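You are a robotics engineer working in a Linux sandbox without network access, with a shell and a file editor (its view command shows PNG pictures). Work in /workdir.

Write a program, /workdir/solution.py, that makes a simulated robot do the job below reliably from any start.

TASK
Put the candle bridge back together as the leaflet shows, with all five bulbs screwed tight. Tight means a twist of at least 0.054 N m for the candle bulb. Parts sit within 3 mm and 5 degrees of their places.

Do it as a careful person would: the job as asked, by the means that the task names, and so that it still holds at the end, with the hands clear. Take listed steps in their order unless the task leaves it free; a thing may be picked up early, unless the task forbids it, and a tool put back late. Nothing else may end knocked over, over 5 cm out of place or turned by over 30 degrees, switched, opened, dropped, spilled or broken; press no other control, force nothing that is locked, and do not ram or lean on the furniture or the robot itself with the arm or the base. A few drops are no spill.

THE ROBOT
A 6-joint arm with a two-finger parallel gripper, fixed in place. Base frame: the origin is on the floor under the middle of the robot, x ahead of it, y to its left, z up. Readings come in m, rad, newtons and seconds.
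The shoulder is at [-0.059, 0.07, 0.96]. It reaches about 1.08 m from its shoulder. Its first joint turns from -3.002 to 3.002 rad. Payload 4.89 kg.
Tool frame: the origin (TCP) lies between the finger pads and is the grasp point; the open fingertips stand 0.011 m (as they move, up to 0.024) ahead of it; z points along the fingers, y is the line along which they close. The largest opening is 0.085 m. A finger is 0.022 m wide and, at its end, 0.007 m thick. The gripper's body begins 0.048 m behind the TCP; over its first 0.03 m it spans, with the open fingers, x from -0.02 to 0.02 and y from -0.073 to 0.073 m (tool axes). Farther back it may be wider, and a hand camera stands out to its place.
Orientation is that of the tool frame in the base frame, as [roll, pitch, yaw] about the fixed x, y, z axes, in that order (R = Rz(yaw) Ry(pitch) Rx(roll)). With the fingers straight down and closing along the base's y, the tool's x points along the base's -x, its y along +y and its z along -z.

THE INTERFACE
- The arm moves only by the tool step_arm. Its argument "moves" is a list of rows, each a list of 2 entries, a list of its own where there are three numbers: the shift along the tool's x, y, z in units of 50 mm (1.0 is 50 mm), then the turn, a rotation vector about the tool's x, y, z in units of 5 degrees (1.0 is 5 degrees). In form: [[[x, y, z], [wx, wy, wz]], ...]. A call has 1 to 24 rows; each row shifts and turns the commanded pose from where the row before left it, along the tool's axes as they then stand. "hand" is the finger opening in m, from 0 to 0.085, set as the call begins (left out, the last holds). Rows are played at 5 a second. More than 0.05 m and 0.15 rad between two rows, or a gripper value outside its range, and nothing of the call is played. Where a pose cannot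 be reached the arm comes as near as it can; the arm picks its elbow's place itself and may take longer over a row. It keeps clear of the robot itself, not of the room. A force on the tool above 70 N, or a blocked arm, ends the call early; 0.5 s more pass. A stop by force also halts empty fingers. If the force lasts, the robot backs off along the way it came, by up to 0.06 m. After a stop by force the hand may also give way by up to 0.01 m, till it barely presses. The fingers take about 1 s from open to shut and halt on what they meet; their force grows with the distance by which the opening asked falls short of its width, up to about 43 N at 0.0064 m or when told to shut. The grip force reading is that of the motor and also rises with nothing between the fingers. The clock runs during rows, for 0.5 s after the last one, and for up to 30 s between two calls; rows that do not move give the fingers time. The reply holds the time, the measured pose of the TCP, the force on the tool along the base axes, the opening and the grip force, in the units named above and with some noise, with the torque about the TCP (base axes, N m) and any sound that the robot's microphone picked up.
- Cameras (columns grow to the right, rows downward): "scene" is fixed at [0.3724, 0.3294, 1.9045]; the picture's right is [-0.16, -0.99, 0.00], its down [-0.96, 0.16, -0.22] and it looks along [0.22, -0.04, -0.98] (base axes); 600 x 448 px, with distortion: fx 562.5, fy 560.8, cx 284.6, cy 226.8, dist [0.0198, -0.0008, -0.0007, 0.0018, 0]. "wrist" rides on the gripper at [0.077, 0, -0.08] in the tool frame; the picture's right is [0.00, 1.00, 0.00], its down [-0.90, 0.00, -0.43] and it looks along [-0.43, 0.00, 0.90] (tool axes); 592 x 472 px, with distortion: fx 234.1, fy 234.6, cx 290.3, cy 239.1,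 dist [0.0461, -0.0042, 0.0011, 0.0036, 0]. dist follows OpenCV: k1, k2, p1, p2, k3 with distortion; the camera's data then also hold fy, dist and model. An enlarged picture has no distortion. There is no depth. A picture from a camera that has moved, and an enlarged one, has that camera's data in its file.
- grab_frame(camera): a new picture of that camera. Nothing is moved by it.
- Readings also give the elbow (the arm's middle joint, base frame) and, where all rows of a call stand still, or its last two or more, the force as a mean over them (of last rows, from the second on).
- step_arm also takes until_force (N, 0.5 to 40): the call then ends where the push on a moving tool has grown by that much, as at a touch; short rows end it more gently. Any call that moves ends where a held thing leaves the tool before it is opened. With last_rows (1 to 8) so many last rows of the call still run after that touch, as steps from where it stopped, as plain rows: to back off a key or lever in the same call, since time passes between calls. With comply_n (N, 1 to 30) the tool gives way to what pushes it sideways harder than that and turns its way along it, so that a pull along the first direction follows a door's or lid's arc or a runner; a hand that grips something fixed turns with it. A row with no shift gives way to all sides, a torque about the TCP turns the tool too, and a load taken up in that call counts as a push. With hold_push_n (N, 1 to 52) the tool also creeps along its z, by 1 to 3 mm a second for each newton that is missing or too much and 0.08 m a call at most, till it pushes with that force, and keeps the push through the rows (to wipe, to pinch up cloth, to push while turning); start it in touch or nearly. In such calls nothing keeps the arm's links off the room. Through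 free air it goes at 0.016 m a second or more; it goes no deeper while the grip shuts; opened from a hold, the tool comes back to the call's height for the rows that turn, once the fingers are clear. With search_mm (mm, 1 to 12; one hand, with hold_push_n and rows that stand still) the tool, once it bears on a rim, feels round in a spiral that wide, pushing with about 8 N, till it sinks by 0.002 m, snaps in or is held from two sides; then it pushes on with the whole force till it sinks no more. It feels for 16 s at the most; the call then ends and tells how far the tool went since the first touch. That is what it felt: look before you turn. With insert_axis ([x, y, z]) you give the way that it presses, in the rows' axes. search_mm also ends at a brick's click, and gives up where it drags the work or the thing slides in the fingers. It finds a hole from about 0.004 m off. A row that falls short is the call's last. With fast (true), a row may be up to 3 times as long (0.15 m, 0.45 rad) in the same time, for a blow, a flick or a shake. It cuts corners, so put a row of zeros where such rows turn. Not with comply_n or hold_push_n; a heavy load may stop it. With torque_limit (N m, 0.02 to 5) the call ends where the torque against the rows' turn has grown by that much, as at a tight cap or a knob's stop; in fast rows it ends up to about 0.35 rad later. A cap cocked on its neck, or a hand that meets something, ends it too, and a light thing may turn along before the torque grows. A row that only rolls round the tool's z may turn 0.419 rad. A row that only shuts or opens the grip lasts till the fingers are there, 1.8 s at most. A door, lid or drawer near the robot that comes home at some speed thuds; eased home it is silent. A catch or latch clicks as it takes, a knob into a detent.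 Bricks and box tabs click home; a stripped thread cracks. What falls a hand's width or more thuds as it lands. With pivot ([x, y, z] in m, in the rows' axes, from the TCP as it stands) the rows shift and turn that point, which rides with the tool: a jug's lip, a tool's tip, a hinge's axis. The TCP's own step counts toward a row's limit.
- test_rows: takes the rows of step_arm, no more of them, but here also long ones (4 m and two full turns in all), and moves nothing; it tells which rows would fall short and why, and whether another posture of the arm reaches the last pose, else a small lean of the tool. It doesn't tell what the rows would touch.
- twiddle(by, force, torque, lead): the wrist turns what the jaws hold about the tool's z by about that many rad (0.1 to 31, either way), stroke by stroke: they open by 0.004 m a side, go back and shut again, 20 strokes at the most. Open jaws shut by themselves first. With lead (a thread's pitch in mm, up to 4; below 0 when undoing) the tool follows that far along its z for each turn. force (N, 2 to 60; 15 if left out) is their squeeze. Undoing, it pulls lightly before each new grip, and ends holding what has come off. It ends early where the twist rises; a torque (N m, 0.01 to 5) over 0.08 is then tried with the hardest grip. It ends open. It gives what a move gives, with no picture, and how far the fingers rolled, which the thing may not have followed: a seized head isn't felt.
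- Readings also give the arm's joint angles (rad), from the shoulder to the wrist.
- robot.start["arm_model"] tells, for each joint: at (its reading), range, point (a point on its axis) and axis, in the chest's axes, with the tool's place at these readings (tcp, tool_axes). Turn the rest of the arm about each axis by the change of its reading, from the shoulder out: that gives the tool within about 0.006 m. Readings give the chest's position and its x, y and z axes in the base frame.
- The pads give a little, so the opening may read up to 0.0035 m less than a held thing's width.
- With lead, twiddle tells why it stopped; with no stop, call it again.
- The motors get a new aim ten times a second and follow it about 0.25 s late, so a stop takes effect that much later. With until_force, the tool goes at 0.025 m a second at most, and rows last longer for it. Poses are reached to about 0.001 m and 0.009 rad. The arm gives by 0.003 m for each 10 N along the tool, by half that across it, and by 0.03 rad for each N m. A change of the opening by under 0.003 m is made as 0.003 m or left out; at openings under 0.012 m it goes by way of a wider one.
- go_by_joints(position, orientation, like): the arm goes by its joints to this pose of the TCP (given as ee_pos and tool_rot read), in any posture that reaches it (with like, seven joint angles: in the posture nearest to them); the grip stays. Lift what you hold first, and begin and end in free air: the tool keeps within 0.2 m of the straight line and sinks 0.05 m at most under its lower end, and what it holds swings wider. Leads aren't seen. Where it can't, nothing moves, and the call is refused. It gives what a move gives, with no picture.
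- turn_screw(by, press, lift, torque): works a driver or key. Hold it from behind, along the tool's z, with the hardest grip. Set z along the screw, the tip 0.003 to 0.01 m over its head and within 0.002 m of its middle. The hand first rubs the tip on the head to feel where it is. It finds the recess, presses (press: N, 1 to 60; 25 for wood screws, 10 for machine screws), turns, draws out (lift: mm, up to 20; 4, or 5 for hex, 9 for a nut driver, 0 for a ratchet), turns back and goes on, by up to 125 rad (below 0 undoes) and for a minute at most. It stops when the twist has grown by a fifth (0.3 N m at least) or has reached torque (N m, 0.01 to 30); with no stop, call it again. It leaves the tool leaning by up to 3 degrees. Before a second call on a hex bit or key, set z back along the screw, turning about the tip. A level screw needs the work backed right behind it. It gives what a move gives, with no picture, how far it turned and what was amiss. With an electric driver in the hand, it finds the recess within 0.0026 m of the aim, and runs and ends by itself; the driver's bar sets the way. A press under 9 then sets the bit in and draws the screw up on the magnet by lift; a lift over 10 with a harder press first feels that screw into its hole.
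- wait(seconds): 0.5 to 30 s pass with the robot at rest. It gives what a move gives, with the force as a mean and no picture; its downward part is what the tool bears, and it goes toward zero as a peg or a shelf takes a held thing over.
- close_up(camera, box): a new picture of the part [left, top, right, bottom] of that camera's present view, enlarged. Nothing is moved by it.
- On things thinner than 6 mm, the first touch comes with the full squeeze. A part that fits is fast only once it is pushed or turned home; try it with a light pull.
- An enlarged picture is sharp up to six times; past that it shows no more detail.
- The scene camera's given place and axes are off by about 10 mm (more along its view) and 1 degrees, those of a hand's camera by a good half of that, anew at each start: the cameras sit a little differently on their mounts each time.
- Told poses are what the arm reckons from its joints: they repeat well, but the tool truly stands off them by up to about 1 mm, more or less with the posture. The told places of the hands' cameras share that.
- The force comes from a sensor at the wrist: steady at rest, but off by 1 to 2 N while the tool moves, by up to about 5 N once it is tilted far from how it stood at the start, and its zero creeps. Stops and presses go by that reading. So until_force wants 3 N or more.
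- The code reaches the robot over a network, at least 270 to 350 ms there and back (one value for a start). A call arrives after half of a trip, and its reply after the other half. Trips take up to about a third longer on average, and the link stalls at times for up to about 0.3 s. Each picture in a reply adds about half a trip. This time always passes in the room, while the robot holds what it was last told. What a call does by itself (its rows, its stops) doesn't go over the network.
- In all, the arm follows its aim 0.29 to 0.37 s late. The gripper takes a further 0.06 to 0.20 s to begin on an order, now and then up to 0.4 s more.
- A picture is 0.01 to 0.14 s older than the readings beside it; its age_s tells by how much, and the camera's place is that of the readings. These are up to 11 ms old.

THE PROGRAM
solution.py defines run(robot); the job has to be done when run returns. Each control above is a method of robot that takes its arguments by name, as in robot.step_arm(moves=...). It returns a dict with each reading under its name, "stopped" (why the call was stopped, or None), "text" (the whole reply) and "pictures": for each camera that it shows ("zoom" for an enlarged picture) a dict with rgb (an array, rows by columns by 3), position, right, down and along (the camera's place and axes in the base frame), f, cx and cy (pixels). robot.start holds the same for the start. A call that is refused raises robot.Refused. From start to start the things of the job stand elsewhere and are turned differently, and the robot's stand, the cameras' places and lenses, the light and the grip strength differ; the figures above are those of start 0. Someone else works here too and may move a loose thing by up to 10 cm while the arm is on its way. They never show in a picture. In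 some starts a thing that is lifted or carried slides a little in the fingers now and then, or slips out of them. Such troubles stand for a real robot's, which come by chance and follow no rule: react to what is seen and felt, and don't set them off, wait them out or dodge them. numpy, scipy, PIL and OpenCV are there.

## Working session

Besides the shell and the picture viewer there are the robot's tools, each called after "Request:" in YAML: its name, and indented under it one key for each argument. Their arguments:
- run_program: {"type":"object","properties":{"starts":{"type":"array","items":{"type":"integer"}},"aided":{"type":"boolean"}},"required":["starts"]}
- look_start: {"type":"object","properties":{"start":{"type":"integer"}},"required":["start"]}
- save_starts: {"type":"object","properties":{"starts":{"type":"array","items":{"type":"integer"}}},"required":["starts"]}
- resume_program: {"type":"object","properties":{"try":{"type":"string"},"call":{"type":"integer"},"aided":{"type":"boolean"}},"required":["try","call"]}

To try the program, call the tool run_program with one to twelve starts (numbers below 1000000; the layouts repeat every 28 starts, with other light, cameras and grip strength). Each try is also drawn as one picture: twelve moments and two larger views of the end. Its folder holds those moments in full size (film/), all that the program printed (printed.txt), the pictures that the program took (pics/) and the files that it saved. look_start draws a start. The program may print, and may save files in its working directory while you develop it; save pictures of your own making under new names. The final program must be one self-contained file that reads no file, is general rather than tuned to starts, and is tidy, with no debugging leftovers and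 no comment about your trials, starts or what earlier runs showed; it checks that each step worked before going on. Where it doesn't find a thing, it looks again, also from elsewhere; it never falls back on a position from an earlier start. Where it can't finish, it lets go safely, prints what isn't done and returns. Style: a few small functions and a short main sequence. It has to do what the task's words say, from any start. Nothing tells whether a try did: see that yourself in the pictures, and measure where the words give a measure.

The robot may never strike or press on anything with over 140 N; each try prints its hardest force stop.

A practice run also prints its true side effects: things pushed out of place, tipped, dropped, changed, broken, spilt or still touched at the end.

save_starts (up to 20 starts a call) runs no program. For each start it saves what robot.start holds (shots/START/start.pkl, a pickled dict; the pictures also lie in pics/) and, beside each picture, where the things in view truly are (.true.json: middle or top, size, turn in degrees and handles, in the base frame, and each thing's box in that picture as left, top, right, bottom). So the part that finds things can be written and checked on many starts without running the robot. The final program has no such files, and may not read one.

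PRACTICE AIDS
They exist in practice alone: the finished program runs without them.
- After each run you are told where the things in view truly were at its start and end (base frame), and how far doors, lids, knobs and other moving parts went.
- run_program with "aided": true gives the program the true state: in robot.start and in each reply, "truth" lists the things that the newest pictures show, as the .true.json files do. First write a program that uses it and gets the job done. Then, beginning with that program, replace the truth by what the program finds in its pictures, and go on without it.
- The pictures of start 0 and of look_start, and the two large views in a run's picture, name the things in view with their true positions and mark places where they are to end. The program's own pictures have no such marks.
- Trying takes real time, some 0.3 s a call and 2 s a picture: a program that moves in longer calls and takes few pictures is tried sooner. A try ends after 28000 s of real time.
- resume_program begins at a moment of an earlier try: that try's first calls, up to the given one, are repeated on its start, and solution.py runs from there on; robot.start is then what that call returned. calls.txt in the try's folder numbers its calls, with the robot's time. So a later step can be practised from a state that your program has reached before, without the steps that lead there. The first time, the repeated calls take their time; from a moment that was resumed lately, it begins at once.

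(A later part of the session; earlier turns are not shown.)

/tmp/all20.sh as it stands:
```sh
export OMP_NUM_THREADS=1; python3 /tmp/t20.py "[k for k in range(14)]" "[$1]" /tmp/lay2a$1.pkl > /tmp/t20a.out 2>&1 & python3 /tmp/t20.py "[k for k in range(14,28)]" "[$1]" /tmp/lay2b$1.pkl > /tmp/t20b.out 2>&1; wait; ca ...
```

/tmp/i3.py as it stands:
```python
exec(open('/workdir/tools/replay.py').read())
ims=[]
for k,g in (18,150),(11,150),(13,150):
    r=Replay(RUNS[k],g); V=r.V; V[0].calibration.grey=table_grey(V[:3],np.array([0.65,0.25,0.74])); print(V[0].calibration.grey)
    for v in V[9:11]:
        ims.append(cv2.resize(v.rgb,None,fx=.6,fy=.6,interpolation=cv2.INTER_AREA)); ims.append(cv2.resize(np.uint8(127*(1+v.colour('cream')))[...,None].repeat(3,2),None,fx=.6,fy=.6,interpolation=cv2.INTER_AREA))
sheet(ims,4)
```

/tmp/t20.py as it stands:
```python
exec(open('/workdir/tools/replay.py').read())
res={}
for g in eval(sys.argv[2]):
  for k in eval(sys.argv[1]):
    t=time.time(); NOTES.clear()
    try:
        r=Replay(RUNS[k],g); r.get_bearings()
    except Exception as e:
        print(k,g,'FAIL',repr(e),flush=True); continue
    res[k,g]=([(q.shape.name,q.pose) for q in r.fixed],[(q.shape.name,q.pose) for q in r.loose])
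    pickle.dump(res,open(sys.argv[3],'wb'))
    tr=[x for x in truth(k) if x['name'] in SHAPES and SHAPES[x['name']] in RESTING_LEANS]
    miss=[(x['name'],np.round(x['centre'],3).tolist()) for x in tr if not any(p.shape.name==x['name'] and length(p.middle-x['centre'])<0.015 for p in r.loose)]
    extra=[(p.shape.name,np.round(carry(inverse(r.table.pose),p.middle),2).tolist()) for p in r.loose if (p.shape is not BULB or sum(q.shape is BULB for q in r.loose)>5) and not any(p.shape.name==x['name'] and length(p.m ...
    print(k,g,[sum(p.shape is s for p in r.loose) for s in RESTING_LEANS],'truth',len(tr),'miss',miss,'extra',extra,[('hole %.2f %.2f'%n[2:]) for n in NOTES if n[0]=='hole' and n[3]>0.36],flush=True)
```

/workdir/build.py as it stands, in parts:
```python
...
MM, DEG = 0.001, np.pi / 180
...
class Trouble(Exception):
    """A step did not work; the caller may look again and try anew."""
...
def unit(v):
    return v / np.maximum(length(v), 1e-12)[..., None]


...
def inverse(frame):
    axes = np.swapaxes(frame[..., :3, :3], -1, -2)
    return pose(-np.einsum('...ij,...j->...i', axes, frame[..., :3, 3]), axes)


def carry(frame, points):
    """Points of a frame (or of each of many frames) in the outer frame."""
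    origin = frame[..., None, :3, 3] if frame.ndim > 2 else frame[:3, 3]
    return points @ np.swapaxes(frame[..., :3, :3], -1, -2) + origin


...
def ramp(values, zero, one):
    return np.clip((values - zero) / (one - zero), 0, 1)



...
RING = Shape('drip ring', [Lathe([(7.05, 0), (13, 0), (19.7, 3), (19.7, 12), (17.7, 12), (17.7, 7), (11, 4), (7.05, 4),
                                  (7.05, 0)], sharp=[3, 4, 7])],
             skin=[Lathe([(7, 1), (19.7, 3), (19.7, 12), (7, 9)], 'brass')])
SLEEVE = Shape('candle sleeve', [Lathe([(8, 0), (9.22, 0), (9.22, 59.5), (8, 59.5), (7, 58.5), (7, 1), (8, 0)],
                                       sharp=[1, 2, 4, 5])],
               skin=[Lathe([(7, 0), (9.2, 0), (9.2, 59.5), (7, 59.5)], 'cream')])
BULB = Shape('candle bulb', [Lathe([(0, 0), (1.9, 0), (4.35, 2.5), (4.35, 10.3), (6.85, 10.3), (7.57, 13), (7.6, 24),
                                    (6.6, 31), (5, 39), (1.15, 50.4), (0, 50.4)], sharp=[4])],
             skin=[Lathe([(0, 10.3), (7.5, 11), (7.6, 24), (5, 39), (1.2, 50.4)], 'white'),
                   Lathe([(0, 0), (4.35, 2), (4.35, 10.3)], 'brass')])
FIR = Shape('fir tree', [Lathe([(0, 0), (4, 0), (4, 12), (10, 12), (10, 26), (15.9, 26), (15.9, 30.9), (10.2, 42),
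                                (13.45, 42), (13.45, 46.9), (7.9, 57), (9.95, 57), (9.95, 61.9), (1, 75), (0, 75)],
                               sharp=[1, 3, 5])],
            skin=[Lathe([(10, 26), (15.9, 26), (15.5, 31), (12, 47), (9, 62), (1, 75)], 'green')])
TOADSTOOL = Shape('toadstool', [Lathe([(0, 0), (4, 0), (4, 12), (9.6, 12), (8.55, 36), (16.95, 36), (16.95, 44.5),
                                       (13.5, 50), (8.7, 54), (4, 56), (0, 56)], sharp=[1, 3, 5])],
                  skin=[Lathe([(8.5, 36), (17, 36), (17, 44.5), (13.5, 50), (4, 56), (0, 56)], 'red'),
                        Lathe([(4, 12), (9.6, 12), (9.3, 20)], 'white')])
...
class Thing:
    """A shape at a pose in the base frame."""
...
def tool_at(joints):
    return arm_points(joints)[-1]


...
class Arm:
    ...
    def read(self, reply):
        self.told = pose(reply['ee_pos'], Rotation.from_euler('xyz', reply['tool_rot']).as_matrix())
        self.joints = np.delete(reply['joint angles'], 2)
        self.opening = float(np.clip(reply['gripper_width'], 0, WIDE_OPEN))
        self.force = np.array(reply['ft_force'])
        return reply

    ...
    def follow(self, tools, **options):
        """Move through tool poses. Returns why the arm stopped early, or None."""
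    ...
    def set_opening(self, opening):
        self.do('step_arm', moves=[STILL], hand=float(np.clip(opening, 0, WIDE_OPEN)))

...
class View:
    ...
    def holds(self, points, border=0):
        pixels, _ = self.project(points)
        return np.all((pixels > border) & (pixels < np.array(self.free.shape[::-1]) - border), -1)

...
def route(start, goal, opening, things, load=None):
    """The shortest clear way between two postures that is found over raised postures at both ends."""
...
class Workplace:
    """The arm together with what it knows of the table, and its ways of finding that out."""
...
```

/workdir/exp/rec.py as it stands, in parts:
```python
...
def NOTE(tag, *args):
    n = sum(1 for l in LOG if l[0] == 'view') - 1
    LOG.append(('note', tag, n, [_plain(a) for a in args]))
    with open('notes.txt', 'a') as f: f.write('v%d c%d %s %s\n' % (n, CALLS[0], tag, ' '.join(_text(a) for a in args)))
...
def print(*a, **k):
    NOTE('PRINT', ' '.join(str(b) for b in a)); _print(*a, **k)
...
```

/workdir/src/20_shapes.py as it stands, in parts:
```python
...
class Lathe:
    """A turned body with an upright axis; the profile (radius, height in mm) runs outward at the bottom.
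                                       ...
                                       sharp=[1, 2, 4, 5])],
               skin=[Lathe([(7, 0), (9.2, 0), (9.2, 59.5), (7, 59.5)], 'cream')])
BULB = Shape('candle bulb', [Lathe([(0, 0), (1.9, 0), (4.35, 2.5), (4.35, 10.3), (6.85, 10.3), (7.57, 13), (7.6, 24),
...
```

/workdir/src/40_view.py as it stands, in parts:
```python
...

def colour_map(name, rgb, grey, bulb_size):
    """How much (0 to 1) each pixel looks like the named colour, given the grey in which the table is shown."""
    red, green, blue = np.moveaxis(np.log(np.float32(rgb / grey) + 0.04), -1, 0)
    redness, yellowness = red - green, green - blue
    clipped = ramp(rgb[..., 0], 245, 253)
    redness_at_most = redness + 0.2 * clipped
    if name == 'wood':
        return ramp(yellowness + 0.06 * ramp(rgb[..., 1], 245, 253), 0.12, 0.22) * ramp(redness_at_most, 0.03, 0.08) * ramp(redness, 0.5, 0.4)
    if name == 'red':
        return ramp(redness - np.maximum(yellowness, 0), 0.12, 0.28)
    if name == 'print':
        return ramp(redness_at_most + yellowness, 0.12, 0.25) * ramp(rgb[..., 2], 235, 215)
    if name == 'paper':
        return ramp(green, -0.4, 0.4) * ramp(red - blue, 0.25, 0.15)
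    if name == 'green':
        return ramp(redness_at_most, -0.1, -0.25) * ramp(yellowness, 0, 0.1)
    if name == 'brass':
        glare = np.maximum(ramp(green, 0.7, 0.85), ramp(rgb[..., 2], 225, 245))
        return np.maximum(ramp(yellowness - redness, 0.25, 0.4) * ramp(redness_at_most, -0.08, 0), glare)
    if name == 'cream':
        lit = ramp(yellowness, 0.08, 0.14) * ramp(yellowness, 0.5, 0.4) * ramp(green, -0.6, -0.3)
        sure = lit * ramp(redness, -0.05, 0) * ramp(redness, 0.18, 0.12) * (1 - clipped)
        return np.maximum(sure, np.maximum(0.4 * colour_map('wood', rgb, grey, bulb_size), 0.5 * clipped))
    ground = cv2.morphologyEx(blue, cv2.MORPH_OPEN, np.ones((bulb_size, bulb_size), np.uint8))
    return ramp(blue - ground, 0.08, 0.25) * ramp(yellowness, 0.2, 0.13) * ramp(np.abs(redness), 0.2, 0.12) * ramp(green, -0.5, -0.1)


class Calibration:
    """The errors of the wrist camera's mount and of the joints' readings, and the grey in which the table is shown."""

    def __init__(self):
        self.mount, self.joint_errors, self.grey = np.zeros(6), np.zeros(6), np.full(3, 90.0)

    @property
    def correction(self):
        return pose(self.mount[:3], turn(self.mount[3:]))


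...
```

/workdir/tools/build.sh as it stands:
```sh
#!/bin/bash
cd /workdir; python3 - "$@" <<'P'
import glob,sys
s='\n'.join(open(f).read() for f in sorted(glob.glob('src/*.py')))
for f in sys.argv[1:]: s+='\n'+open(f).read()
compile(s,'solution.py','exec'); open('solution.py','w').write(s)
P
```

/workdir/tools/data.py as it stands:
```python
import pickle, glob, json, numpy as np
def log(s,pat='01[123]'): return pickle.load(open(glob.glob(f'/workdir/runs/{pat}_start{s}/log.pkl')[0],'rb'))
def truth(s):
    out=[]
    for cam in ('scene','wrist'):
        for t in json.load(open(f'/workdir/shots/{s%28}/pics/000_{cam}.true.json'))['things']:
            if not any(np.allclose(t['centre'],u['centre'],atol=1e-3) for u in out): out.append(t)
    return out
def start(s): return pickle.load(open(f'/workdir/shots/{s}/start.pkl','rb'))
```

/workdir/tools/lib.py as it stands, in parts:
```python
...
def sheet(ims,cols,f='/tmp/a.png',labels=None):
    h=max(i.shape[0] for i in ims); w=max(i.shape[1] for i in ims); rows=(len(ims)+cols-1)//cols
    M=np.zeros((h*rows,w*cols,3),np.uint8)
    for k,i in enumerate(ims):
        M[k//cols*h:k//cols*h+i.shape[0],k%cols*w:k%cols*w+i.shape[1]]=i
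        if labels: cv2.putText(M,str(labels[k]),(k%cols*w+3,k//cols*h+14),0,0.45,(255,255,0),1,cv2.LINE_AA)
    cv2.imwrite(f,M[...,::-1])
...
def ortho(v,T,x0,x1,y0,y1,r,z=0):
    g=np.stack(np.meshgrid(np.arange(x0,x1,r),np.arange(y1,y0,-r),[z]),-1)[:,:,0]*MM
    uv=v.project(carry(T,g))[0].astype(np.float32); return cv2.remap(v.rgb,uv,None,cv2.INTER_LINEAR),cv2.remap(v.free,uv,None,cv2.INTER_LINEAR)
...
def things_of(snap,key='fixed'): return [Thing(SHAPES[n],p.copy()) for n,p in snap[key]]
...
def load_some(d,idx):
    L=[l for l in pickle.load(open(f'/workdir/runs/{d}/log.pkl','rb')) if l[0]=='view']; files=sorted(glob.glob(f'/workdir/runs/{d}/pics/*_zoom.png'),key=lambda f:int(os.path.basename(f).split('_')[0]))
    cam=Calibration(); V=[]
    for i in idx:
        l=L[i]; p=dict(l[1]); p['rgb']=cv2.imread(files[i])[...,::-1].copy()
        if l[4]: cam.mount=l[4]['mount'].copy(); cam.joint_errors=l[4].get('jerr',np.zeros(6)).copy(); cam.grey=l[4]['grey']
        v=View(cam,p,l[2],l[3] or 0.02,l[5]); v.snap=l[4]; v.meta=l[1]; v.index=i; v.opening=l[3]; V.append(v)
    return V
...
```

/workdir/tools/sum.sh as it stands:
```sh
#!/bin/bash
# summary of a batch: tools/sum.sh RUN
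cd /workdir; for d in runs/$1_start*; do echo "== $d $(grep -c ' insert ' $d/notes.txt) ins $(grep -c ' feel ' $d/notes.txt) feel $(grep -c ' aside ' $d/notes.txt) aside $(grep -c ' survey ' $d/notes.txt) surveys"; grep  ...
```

View /tmp/a.png

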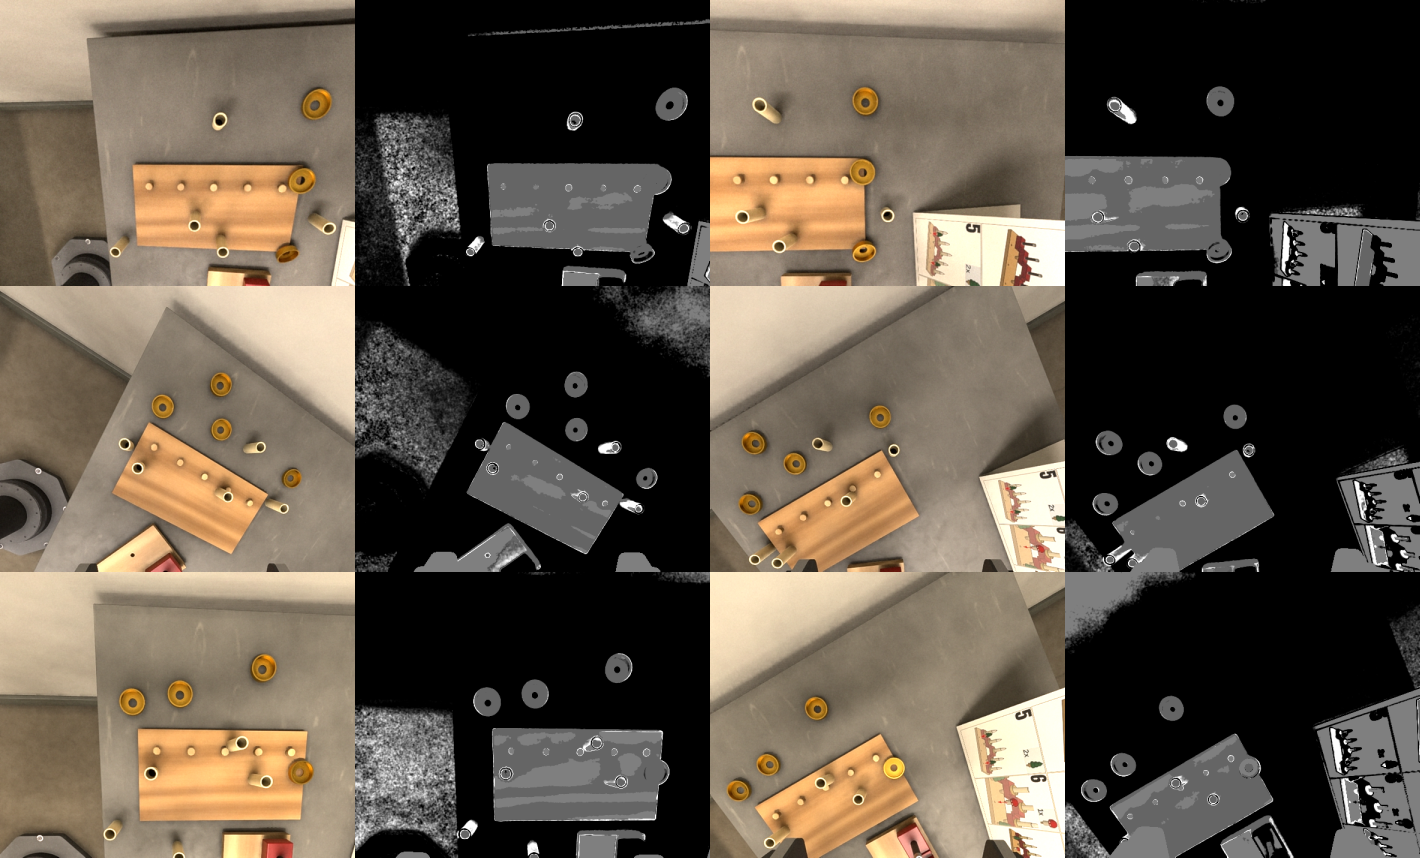

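```bash
cd /workdir && python3 - <<'E'
p='src/40_view.py'; s=open(p).read()
a=s.index("    if name == 'cream':"); b=s.index("class Calibration")
s=s[:a]+"""    paleness = blue - cv2.morphologyEx(blue, cv2.MORPH_OPEN, np.ones((part_size, part_size), np.uint8))
    if name == 'cream':
        lit = ramp(yellowness, 0.08, 0.14) * ramp(yellowness, 0.5, 0.4) * ramp(green, -0.6, -0.3)
        plain = lit * ramp(redness, -0.05, 0) * ramp(redness, 0.18, 0.12)
        glaring = 0.5 + 0.5 * ramp(paleness, 0.2, 0.3) * ramp(yellowness, -0.03, 0.03)
        return np.maximum(plain + clipped * (glaring - plain), 0.4 * colour_map('wood', rgb, grey, part_size))
    return ramp(paleness, 0.08, 0.25) * ramp(yellowness, 0.2, 0.13) * ramp(np.abs(redness), 0.2, 0.12) * ramp(green, -0.5, -0.1)


"""+s[b:]
s=s.replace('bulb_size','part_size')
open(p,'w').write(s)
E
export OMP_NUM_THREADS=1; (python3 /tmp/t20.py "[4,11,12,19]" "[150]" /tmp/x.pkl & python3 /tmp/t20.py "[13,15,18]" "[150]" /tmp/y.pkl; wait) | sed 's/candle //g; s/drip //g'; python3 /tmp/t20.py "[19]" "[None]" /tmp/x.pkl;  python3 /tmp/i3.py
```

```text
13 150 [5, 2, 1, 4, 5] truth 15 miss [('sleeve', [0.667, 0.57, 0.782])] extra [] []
4 150 [5, 2, 1, 5, 5] truth 15 miss [] extra [] []
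15 150 [5, 2, 1, 4, 5] truth 15 miss [('sleeve', [0.439, 0.562, 0.77]), ('sleeve', [0.652, 0.518, 0.782])] extra [('sleeve', [0.97, 0.32, 0.03])] []
11 150 [5, 2, 1, 5, 5] truth 15 miss [('sleeve', [0.599, 0.548, 0.782])] extra [('sleeve', [1.11, 0.34, 0.03])] []
18 150 [5, 2, 1, 5, 5] truth 15 miss [] extra [] []
12 150 [5, 2, 1, 4, 5] truth 15 miss [('sleeve', [0.658, 0.531, 0.782]), ('toadstool', [0.524, -0.151, 0.768])] extra [('toadstool', [0.88, 0.01, 0.01])] []
19 150 [5, 2, 1, 4, 5] truth 15 miss [('sleeve', [0.565, 0.587, 0.77])] extra [] []
19 None [5, 2, 1, 4, 5] truth 15 miss [('candle sleeve', [0.565, 0.587, 0.77])] extra [] []
[172.737 156.481 138.501]
[173.851 158.994 141.124]
[168.297 152.527 130.613]
```

View /tmp/a.png

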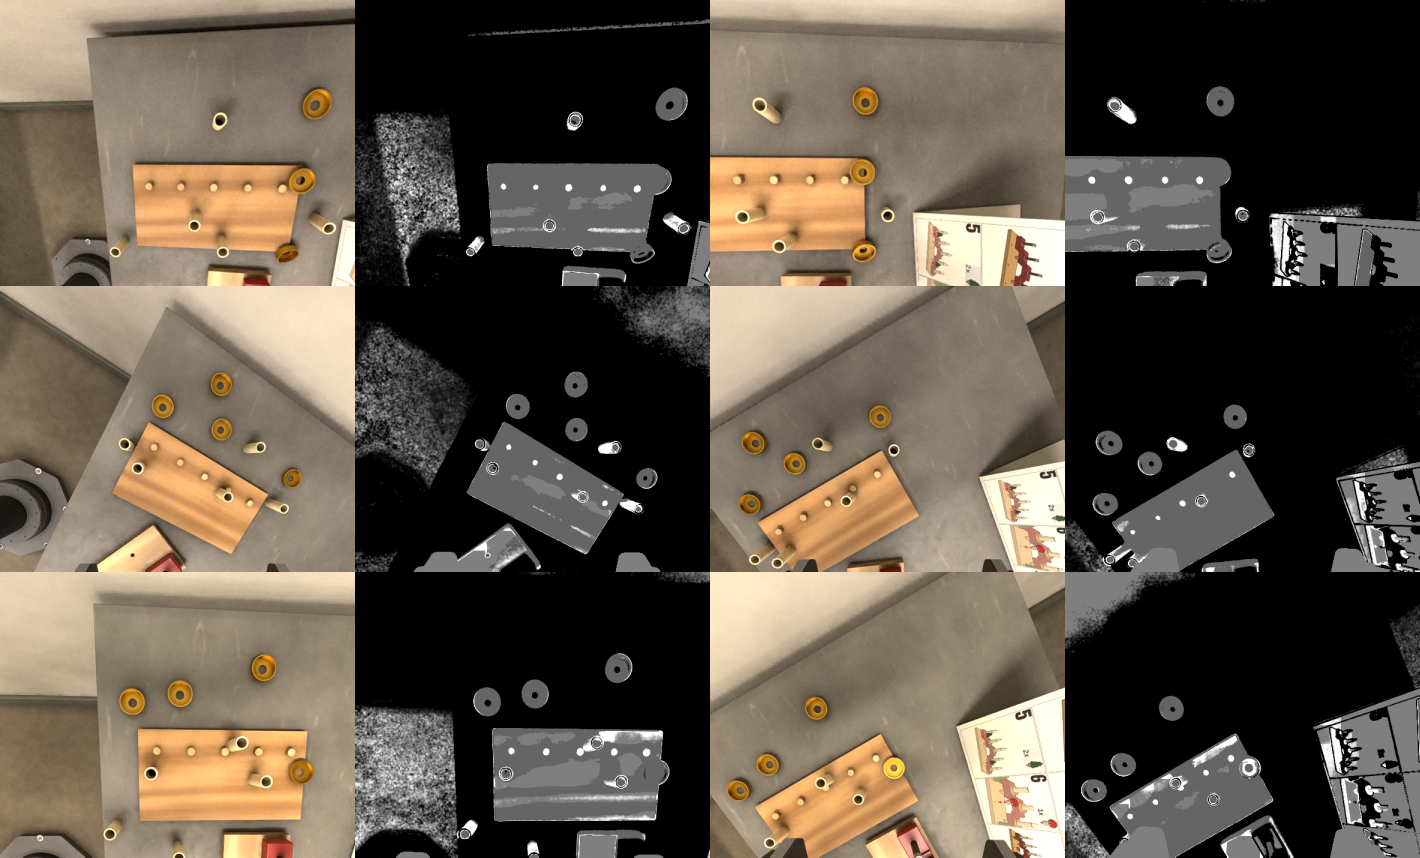

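```bash
cd /workdir && python3 - <<'E'
p='src/40_view.py'; s=open(p).read()
a=s.index("    paleness = blue"); b=s.index("class Calibration")
s=s[:a]+"""    if name == 'cream':
        lit = ramp(yellowness, 0.08, 0.14) * ramp(yellowness, 0.5, 0.4) * ramp(green, -0.6, -0.3)
        plain = lit * ramp(redness, -0.05, 0) * ramp(redness, 0.18, 0.12)
        return np.maximum(plain + clipped * (0.5 - plain), 0.4 * colour_map('wood', rgb, grey, part_size))
    patch = np.ones((part_size, part_size), np.uint8)
    if name == 'hollow':
        return ramp(cv2.morphologyEx(green, cv2.MORPH_BLACKHAT, patch), 0.1, 0.4)
    standing_out = ramp(cv2.morphologyEx(blue, cv2.MORPH_TOPHAT, patch), 0.08, 0.25)
    return standing_out * ramp(yellowness, 0.2, 0.13) * ramp(np.abs(redness), 0.2, 0.12) * ramp(green, -0.5, -0.1)


"""+s[b:]
open(p,'w').write(s)
p='src/20_shapes.py'; s=open(p).read()
s=s.replace("""               skin=[Lathe([(7, 0), (9.2, 0), (9.2, 59.5), (7, 59.5)], 'cream')])""","""               skin=[Lathe([(7, 0), (9.2, 0), (9.2, 59.5), (7, 59.5)], 'cream'),
                     Lathe([(0, 0), (7, 0)], 'hollow'), Lathe([(7, 59.5), (0, 59.5)], 'hollow')])""")
open(p,'w').write(s)
E
sed -i "s/v.colour('cream')/v.colour('hollow')/" /tmp/i3.py
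export OMP_NUM_THREADS=1; (python3 /tmp/t20.py "[4,11,12,19]" "[150]" /tmp/x.pkl & python3 /tmp/t20.py "[13,15,18]" "[150]" /tmp/y.pkl; wait) | sed 's/candle //g; s/drip //g'; python3 /tmp/t20.py "[19]" "[None]" /tmp/x.pkl;  python3 /tmp/i3.py
```

```text
13 150 [5, 2, 1, 5, 5] truth 15 miss [] extra [] []
4 150 [5, 2, 1, 5, 5] truth 15 miss [] extra [] []
15 150 [5, 2, 1, 5, 5] truth 15 miss [] extra [] []
looking again: a board is not in view
11 150 [5, 2, 1, 5, 5] truth 15 miss [] extra [] []
18 150 [5, 2, 1, 5, 5] truth 15 miss [] extra [] []
12 150 [5, 2, 1, 5, 5] truth 15 miss [] extra [] []
19 150 [5, 2, 1, 5, 5] truth 15 miss [] extra [] []
19 None [5, 2, 1, 5, 5] truth 15 miss [] extra [] []
[172.737 156.481 138.501]
[173.851 158.994 141.124]
[168.297 152.527 130.613]
```

View /tmp/a.png

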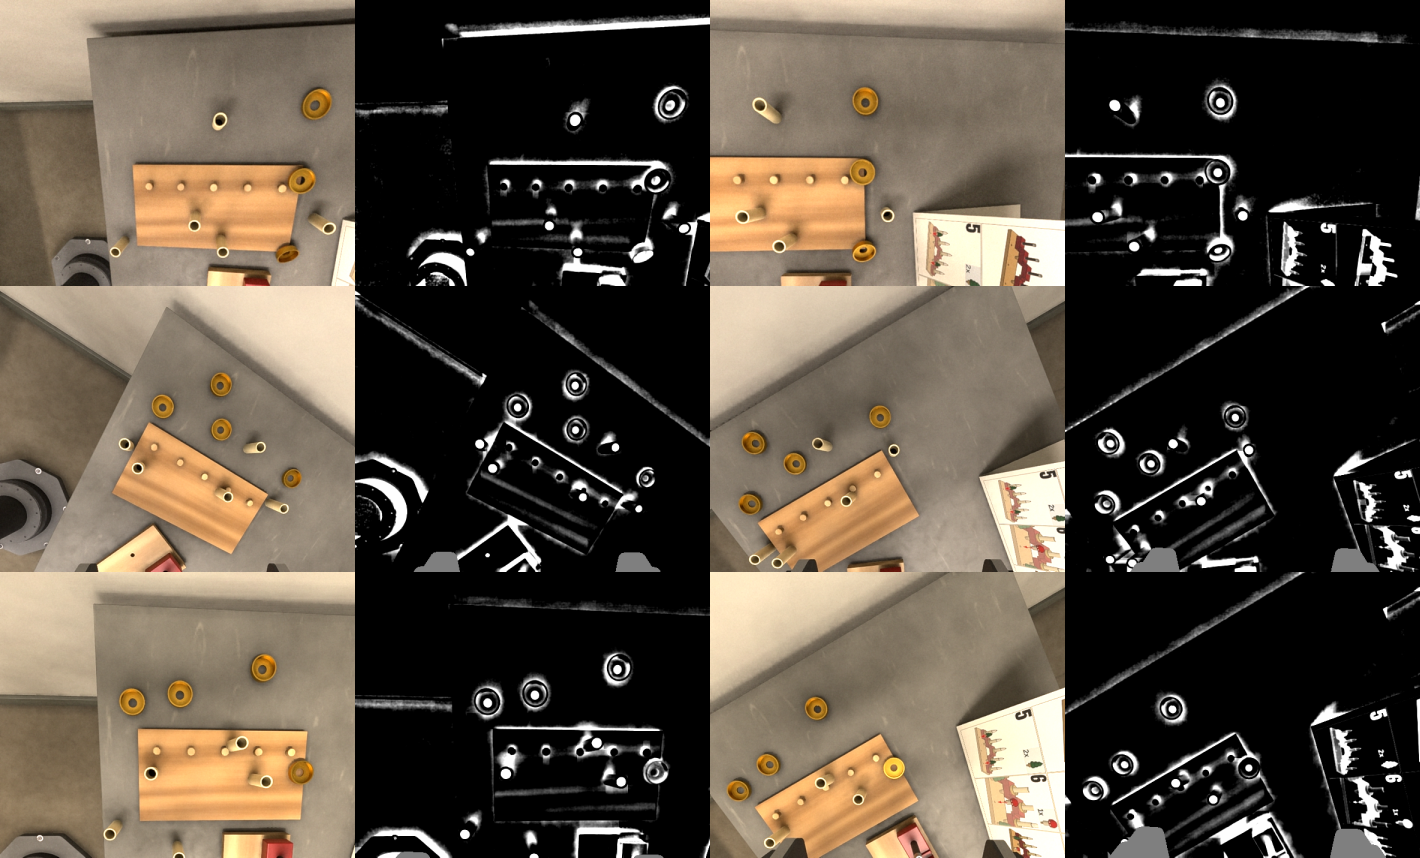

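```bash
cd /workdir && (for g in None 150 40 185; do echo "G $g"; bash /tmp/all20.sh $g; done > /tmp/all.out 2>&1 &) ; cat tools/resume.py exp/e17.py exp/e19.py; head -c 400 exp/state.py; echo; grep twiddle runs/049_start227/notes.txt | cut -c1-220 | head -5
```

```text
"""resume.py DIR VIEW [DIR VIEW ...]: writes exp/state.py; the state is chosen at run time by the tool's place"""
exec(open('/workdir/tools/lib.py').read())
import json,base64
S=[]
for d,i in zip(sys.argv[1::2],map(int,sys.argv[2::2])):
    L=pickle.load(open(f'/workdir/runs/{d}/log.pkl','rb')); V=[l for l in L if l[0]=='view']
    snap=V[i+1][4] if i+1<len(V) else L[-1][1]
    lens=json.load(open(f'/workdir/runs/{d}/pics/000_wrist.json')); lens={k:lens[k] for k in('f','cx','cy','dist')}; lens['shape']=cv2.imread(f'/workdir/runs/{d}/pics/000_wrist.png').shape
    now=V[i][4]
    state=dict(snap,held=now['held'],filled=now['filled'],failed=now['failed'],lens=lens,cot=inverse(V[i][2])@camera_pose(V[i][1]),tool=V[i][2])
    S.append(state); print(d,'call',now['calls'])
js=json.dumps(S,default=lambda a:a.tolist())
open('/workdir/exp/state.py','w').write('''
import json
STATES = json.loads(%r)
def _arm_init(self, robot):
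    self.robot = robot; self.read(robot.start)
    self.state = s = min(STATES, key=lambda s: length(np.array(s['tool'])[:3, 3] - self.told[:3, 3]))
    self.lens = dict(s['lens'], rgb=np.zeros(s['lens']['shape'])); self.calibration = Calibration(); self.calibration.mount = np.array(s['mount']); self.calibration.grey = np.array(s['grey']); self.calibration.joint_errors = np.array(s.get('jerr', [0] * 6)); self.camera_on_tool = np.array(s['cot'])
Arm.__init__ = _arm_init
def _bearings(self):
    s = self.arm.state; SH = {q.name: q for q in (RING,SLEEVE,BULB,FIR,TOADSTOOL,BRIDGE,PEG_BOARD,HOLE_BOARD,VALVE_RACK,LEAFLET,TABLE,SURROUNDINGS)}
    T = [Thing(SH[n], np.array(p)) for n, p in s['fixed']]
    self.bridge, self.boards, self.leaflet, self.table, self.furniture = T[0], T[1:4], T[4], T[5], T[5:7]
    self.loose = [Thing(SH[n], np.array(p)) for n, p in s['loose']]
    self.filled = [ALL_SEATS[k] for k in s['filled']]; self.finished = list(self.filled)
    self.held = s['held'] and SH[s['held']]; self.grip = np.array(s['grip'])
ALL_SEATS = list(SEATS)
Workplace.get_bearings = _bearings
'''%js)
def main(robot):
    job = Job(robot); job.get_bearings()
    try: job.finish(SEATS[4])
    except Trouble as t: print(t)
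run = main
np.set_printoptions(suppress=True, precision=3)
def main(robot):
    arm = Arm.__new__(Arm); arm.robot = robot; arm.calibration = Calibration(); arm.read(robot.start)
    print(robot.start['text'])
    for d in X,-X,Y,-Y,UP,-UP:
        print(d, robot.test_rows(moves=[[(d@arm.told[:3,:3]*0.3).tolist(),[0,0,0]]]*3)['text'][:400])
run = main

import json
STATES = json.loads('[{"mount": [-0.00128669720600511, -0.005875680889559798, 0.00976269197592999, 0.0063156887723352555, -0.002660693240791425, 0.00189554777064446], "grey": [84.36311340332031, 82.55235290527344, 75.13883972167969], "fixed": [["candle bridge", [[-0.00022900043235342111, 0.9999999737794006, 0.0, 0.7553002332695309], [-0.9999999737794006, -0.0002290004323534164, 0.0, 0
v81 c227 twiddle None 16.06 877.83
v81 c228 twiddle the twist at the wrist rose to the torque asked for 2.23 876.53
v81 c229 twiddle the twist at the wrist rose to the torque asked for 0.02 876.63
v89 c254 twiddle None 18.15 876.52
v89 c255 twiddle the twist at the wrist rose to the torque asked for 0.66 876.32
```

```bash
cd /workdir && cat > /tmp/q.py <<'E'
exec(open('/workdir/tools/lib.py').read())
V=load_some('049_start224',range(0,15)); T=things_of(V[-1].snap); lf=T[4]
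best=sorted(V,key=lambda v:-np.mean(v.holds(lf.hull))*1-0.1*abs(unit(v.eye-lf.middle)@lf.axis))[:2]
print([v.index for v in best])
sheet([ortho(v,lf.pose,-215,215,-5,305,0.6)[0] for v in best],2)
E
python3 /tmp/q.py
```

```text
[1, 2]
```

View /tmp/a.png

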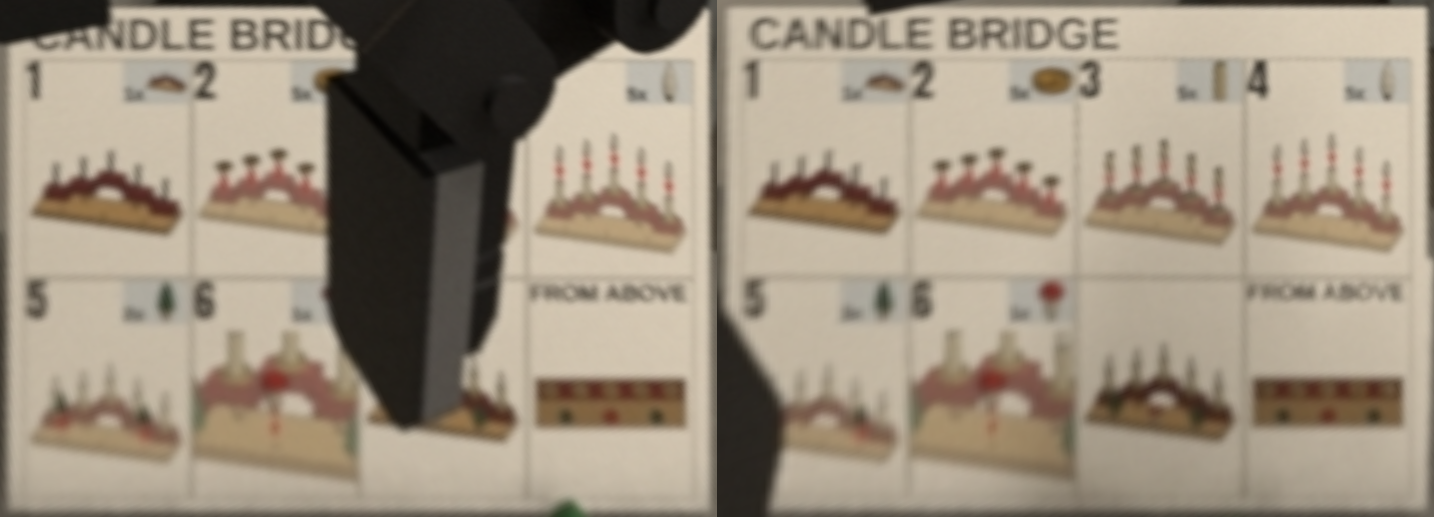

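```bash
cd /workdir && cat > exp/sab.py <<'E'


# ---- practice only: let go of parts on the way, to exercise the recovery
CHANCE = {RING: 0.4, SLEEVE: 0.2, BULB: 0.25, FIR: 0.25, TOADSTOOL: 0.25}
SAB = dict(rng=None, done=set())
_travel = Workplace.travel
def travel(self, goal, opening=None):
    arm = self.arm
    if SAB['rng'] is None: SAB['rng'] = np.random.default_rng(int(np.asarray(arm.lens['rgb']).sum()))
    rng, key = SAB['rng'], len(self.finished)
    if self.held and key not in SAB['done']:
        SAB['done'].add(key)
        if rng.random() < CHANCE[self.held]:
            rows = route(arm.joints, goal, arm.opening, self.things, carry(inverse(self.grip), self.held.hull))
            k = max(1, int(len(rows) * min(1, rng.uniform(0.1, 1.15))))
            arm.follow(tool_at(rows[:k]))
            part = Thing(self.held, arm.tool @ inverse(self.grip))
            NOTE('SABOTAGE', part, k, len(rows), carry(inverse(self.bridge.pose), part.middle) / MM)
            arm.set_opening(arm.opening + 15 * MM); arm.set_opening(0)
            raise Trouble('practice drop')
    return _travel(self, goal, opening)
Workplace.travel = travel
E
sed -i 's/(PRINT|CRASH|sweep|TEXT|touch|drag)/(PRINT|CRASH|sweep|SABOTAGE|touch|drag)/' tools/sum.sh; tools/build.sh exp/sab.py exp/rec.py; sleep 570; cat /tmp/all.out
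```

```text
G None
7 None [5, 2, 1, 5, 6] truth 15 miss [] extra [('bulb', [0.56, 0.39, 0.01]), ('bulb', [0.76, 0.39, 0.01]), ('bulb', [0.84, 0.39, 0.01]), ('bulb', [1.13, 0.04, 0.03])] []
10 None [5, 2, 1, 5, 5] truth 15 miss [] extra [('fir tree', [0.83, 0.42, 0.04])] []
12 None [5, 2, 1, 5, 5] truth 15 miss [('toadstool', [0.524, -0.151, 0.768])] extra [('toadstool', [0.88, 0.0, 0.01])] []
21 None [5, 2, 1, 5, 5] truth 15 miss [] extra [] ['hole -0.02 0.65']
22 None [5, 2, 1, 5, 6] truth 15 miss [] extra [('bulb', [0.73, 0.22, 0.01]), ('bulb', [0.53, 0.02, 0.01]), ('bulb', [0.94, 0.25, 0.01]), ('bulb', [0.79, 0.53, 0.01])] []
G 150
7 150 [5, 2, 1, 5, 6] truth 15 miss [] extra [('bulb', [0.57, 0.39, 0.01]), ('bulb', [0.76, 0.39, 0.01]), ('bulb', [0.84, 0.39, 0.01]), ('bulb', [1.14, 0.04, 0.03])] []
10 150 [5, 2, 1, 5, 5] truth 15 miss [] extra [('fir tree', [0.83, 0.42, 0.04])] []
13 150 [5, 2, 1, 5, 4] truth 15 miss [] extra [] []
21 150 [5, 2, 1, 5, 5] truth 15 miss [] extra [] ['hole -0.01 0.60']
26 150 [5, 2, 1, 5, 4] truth 15 miss [] extra [] []
G 40
```

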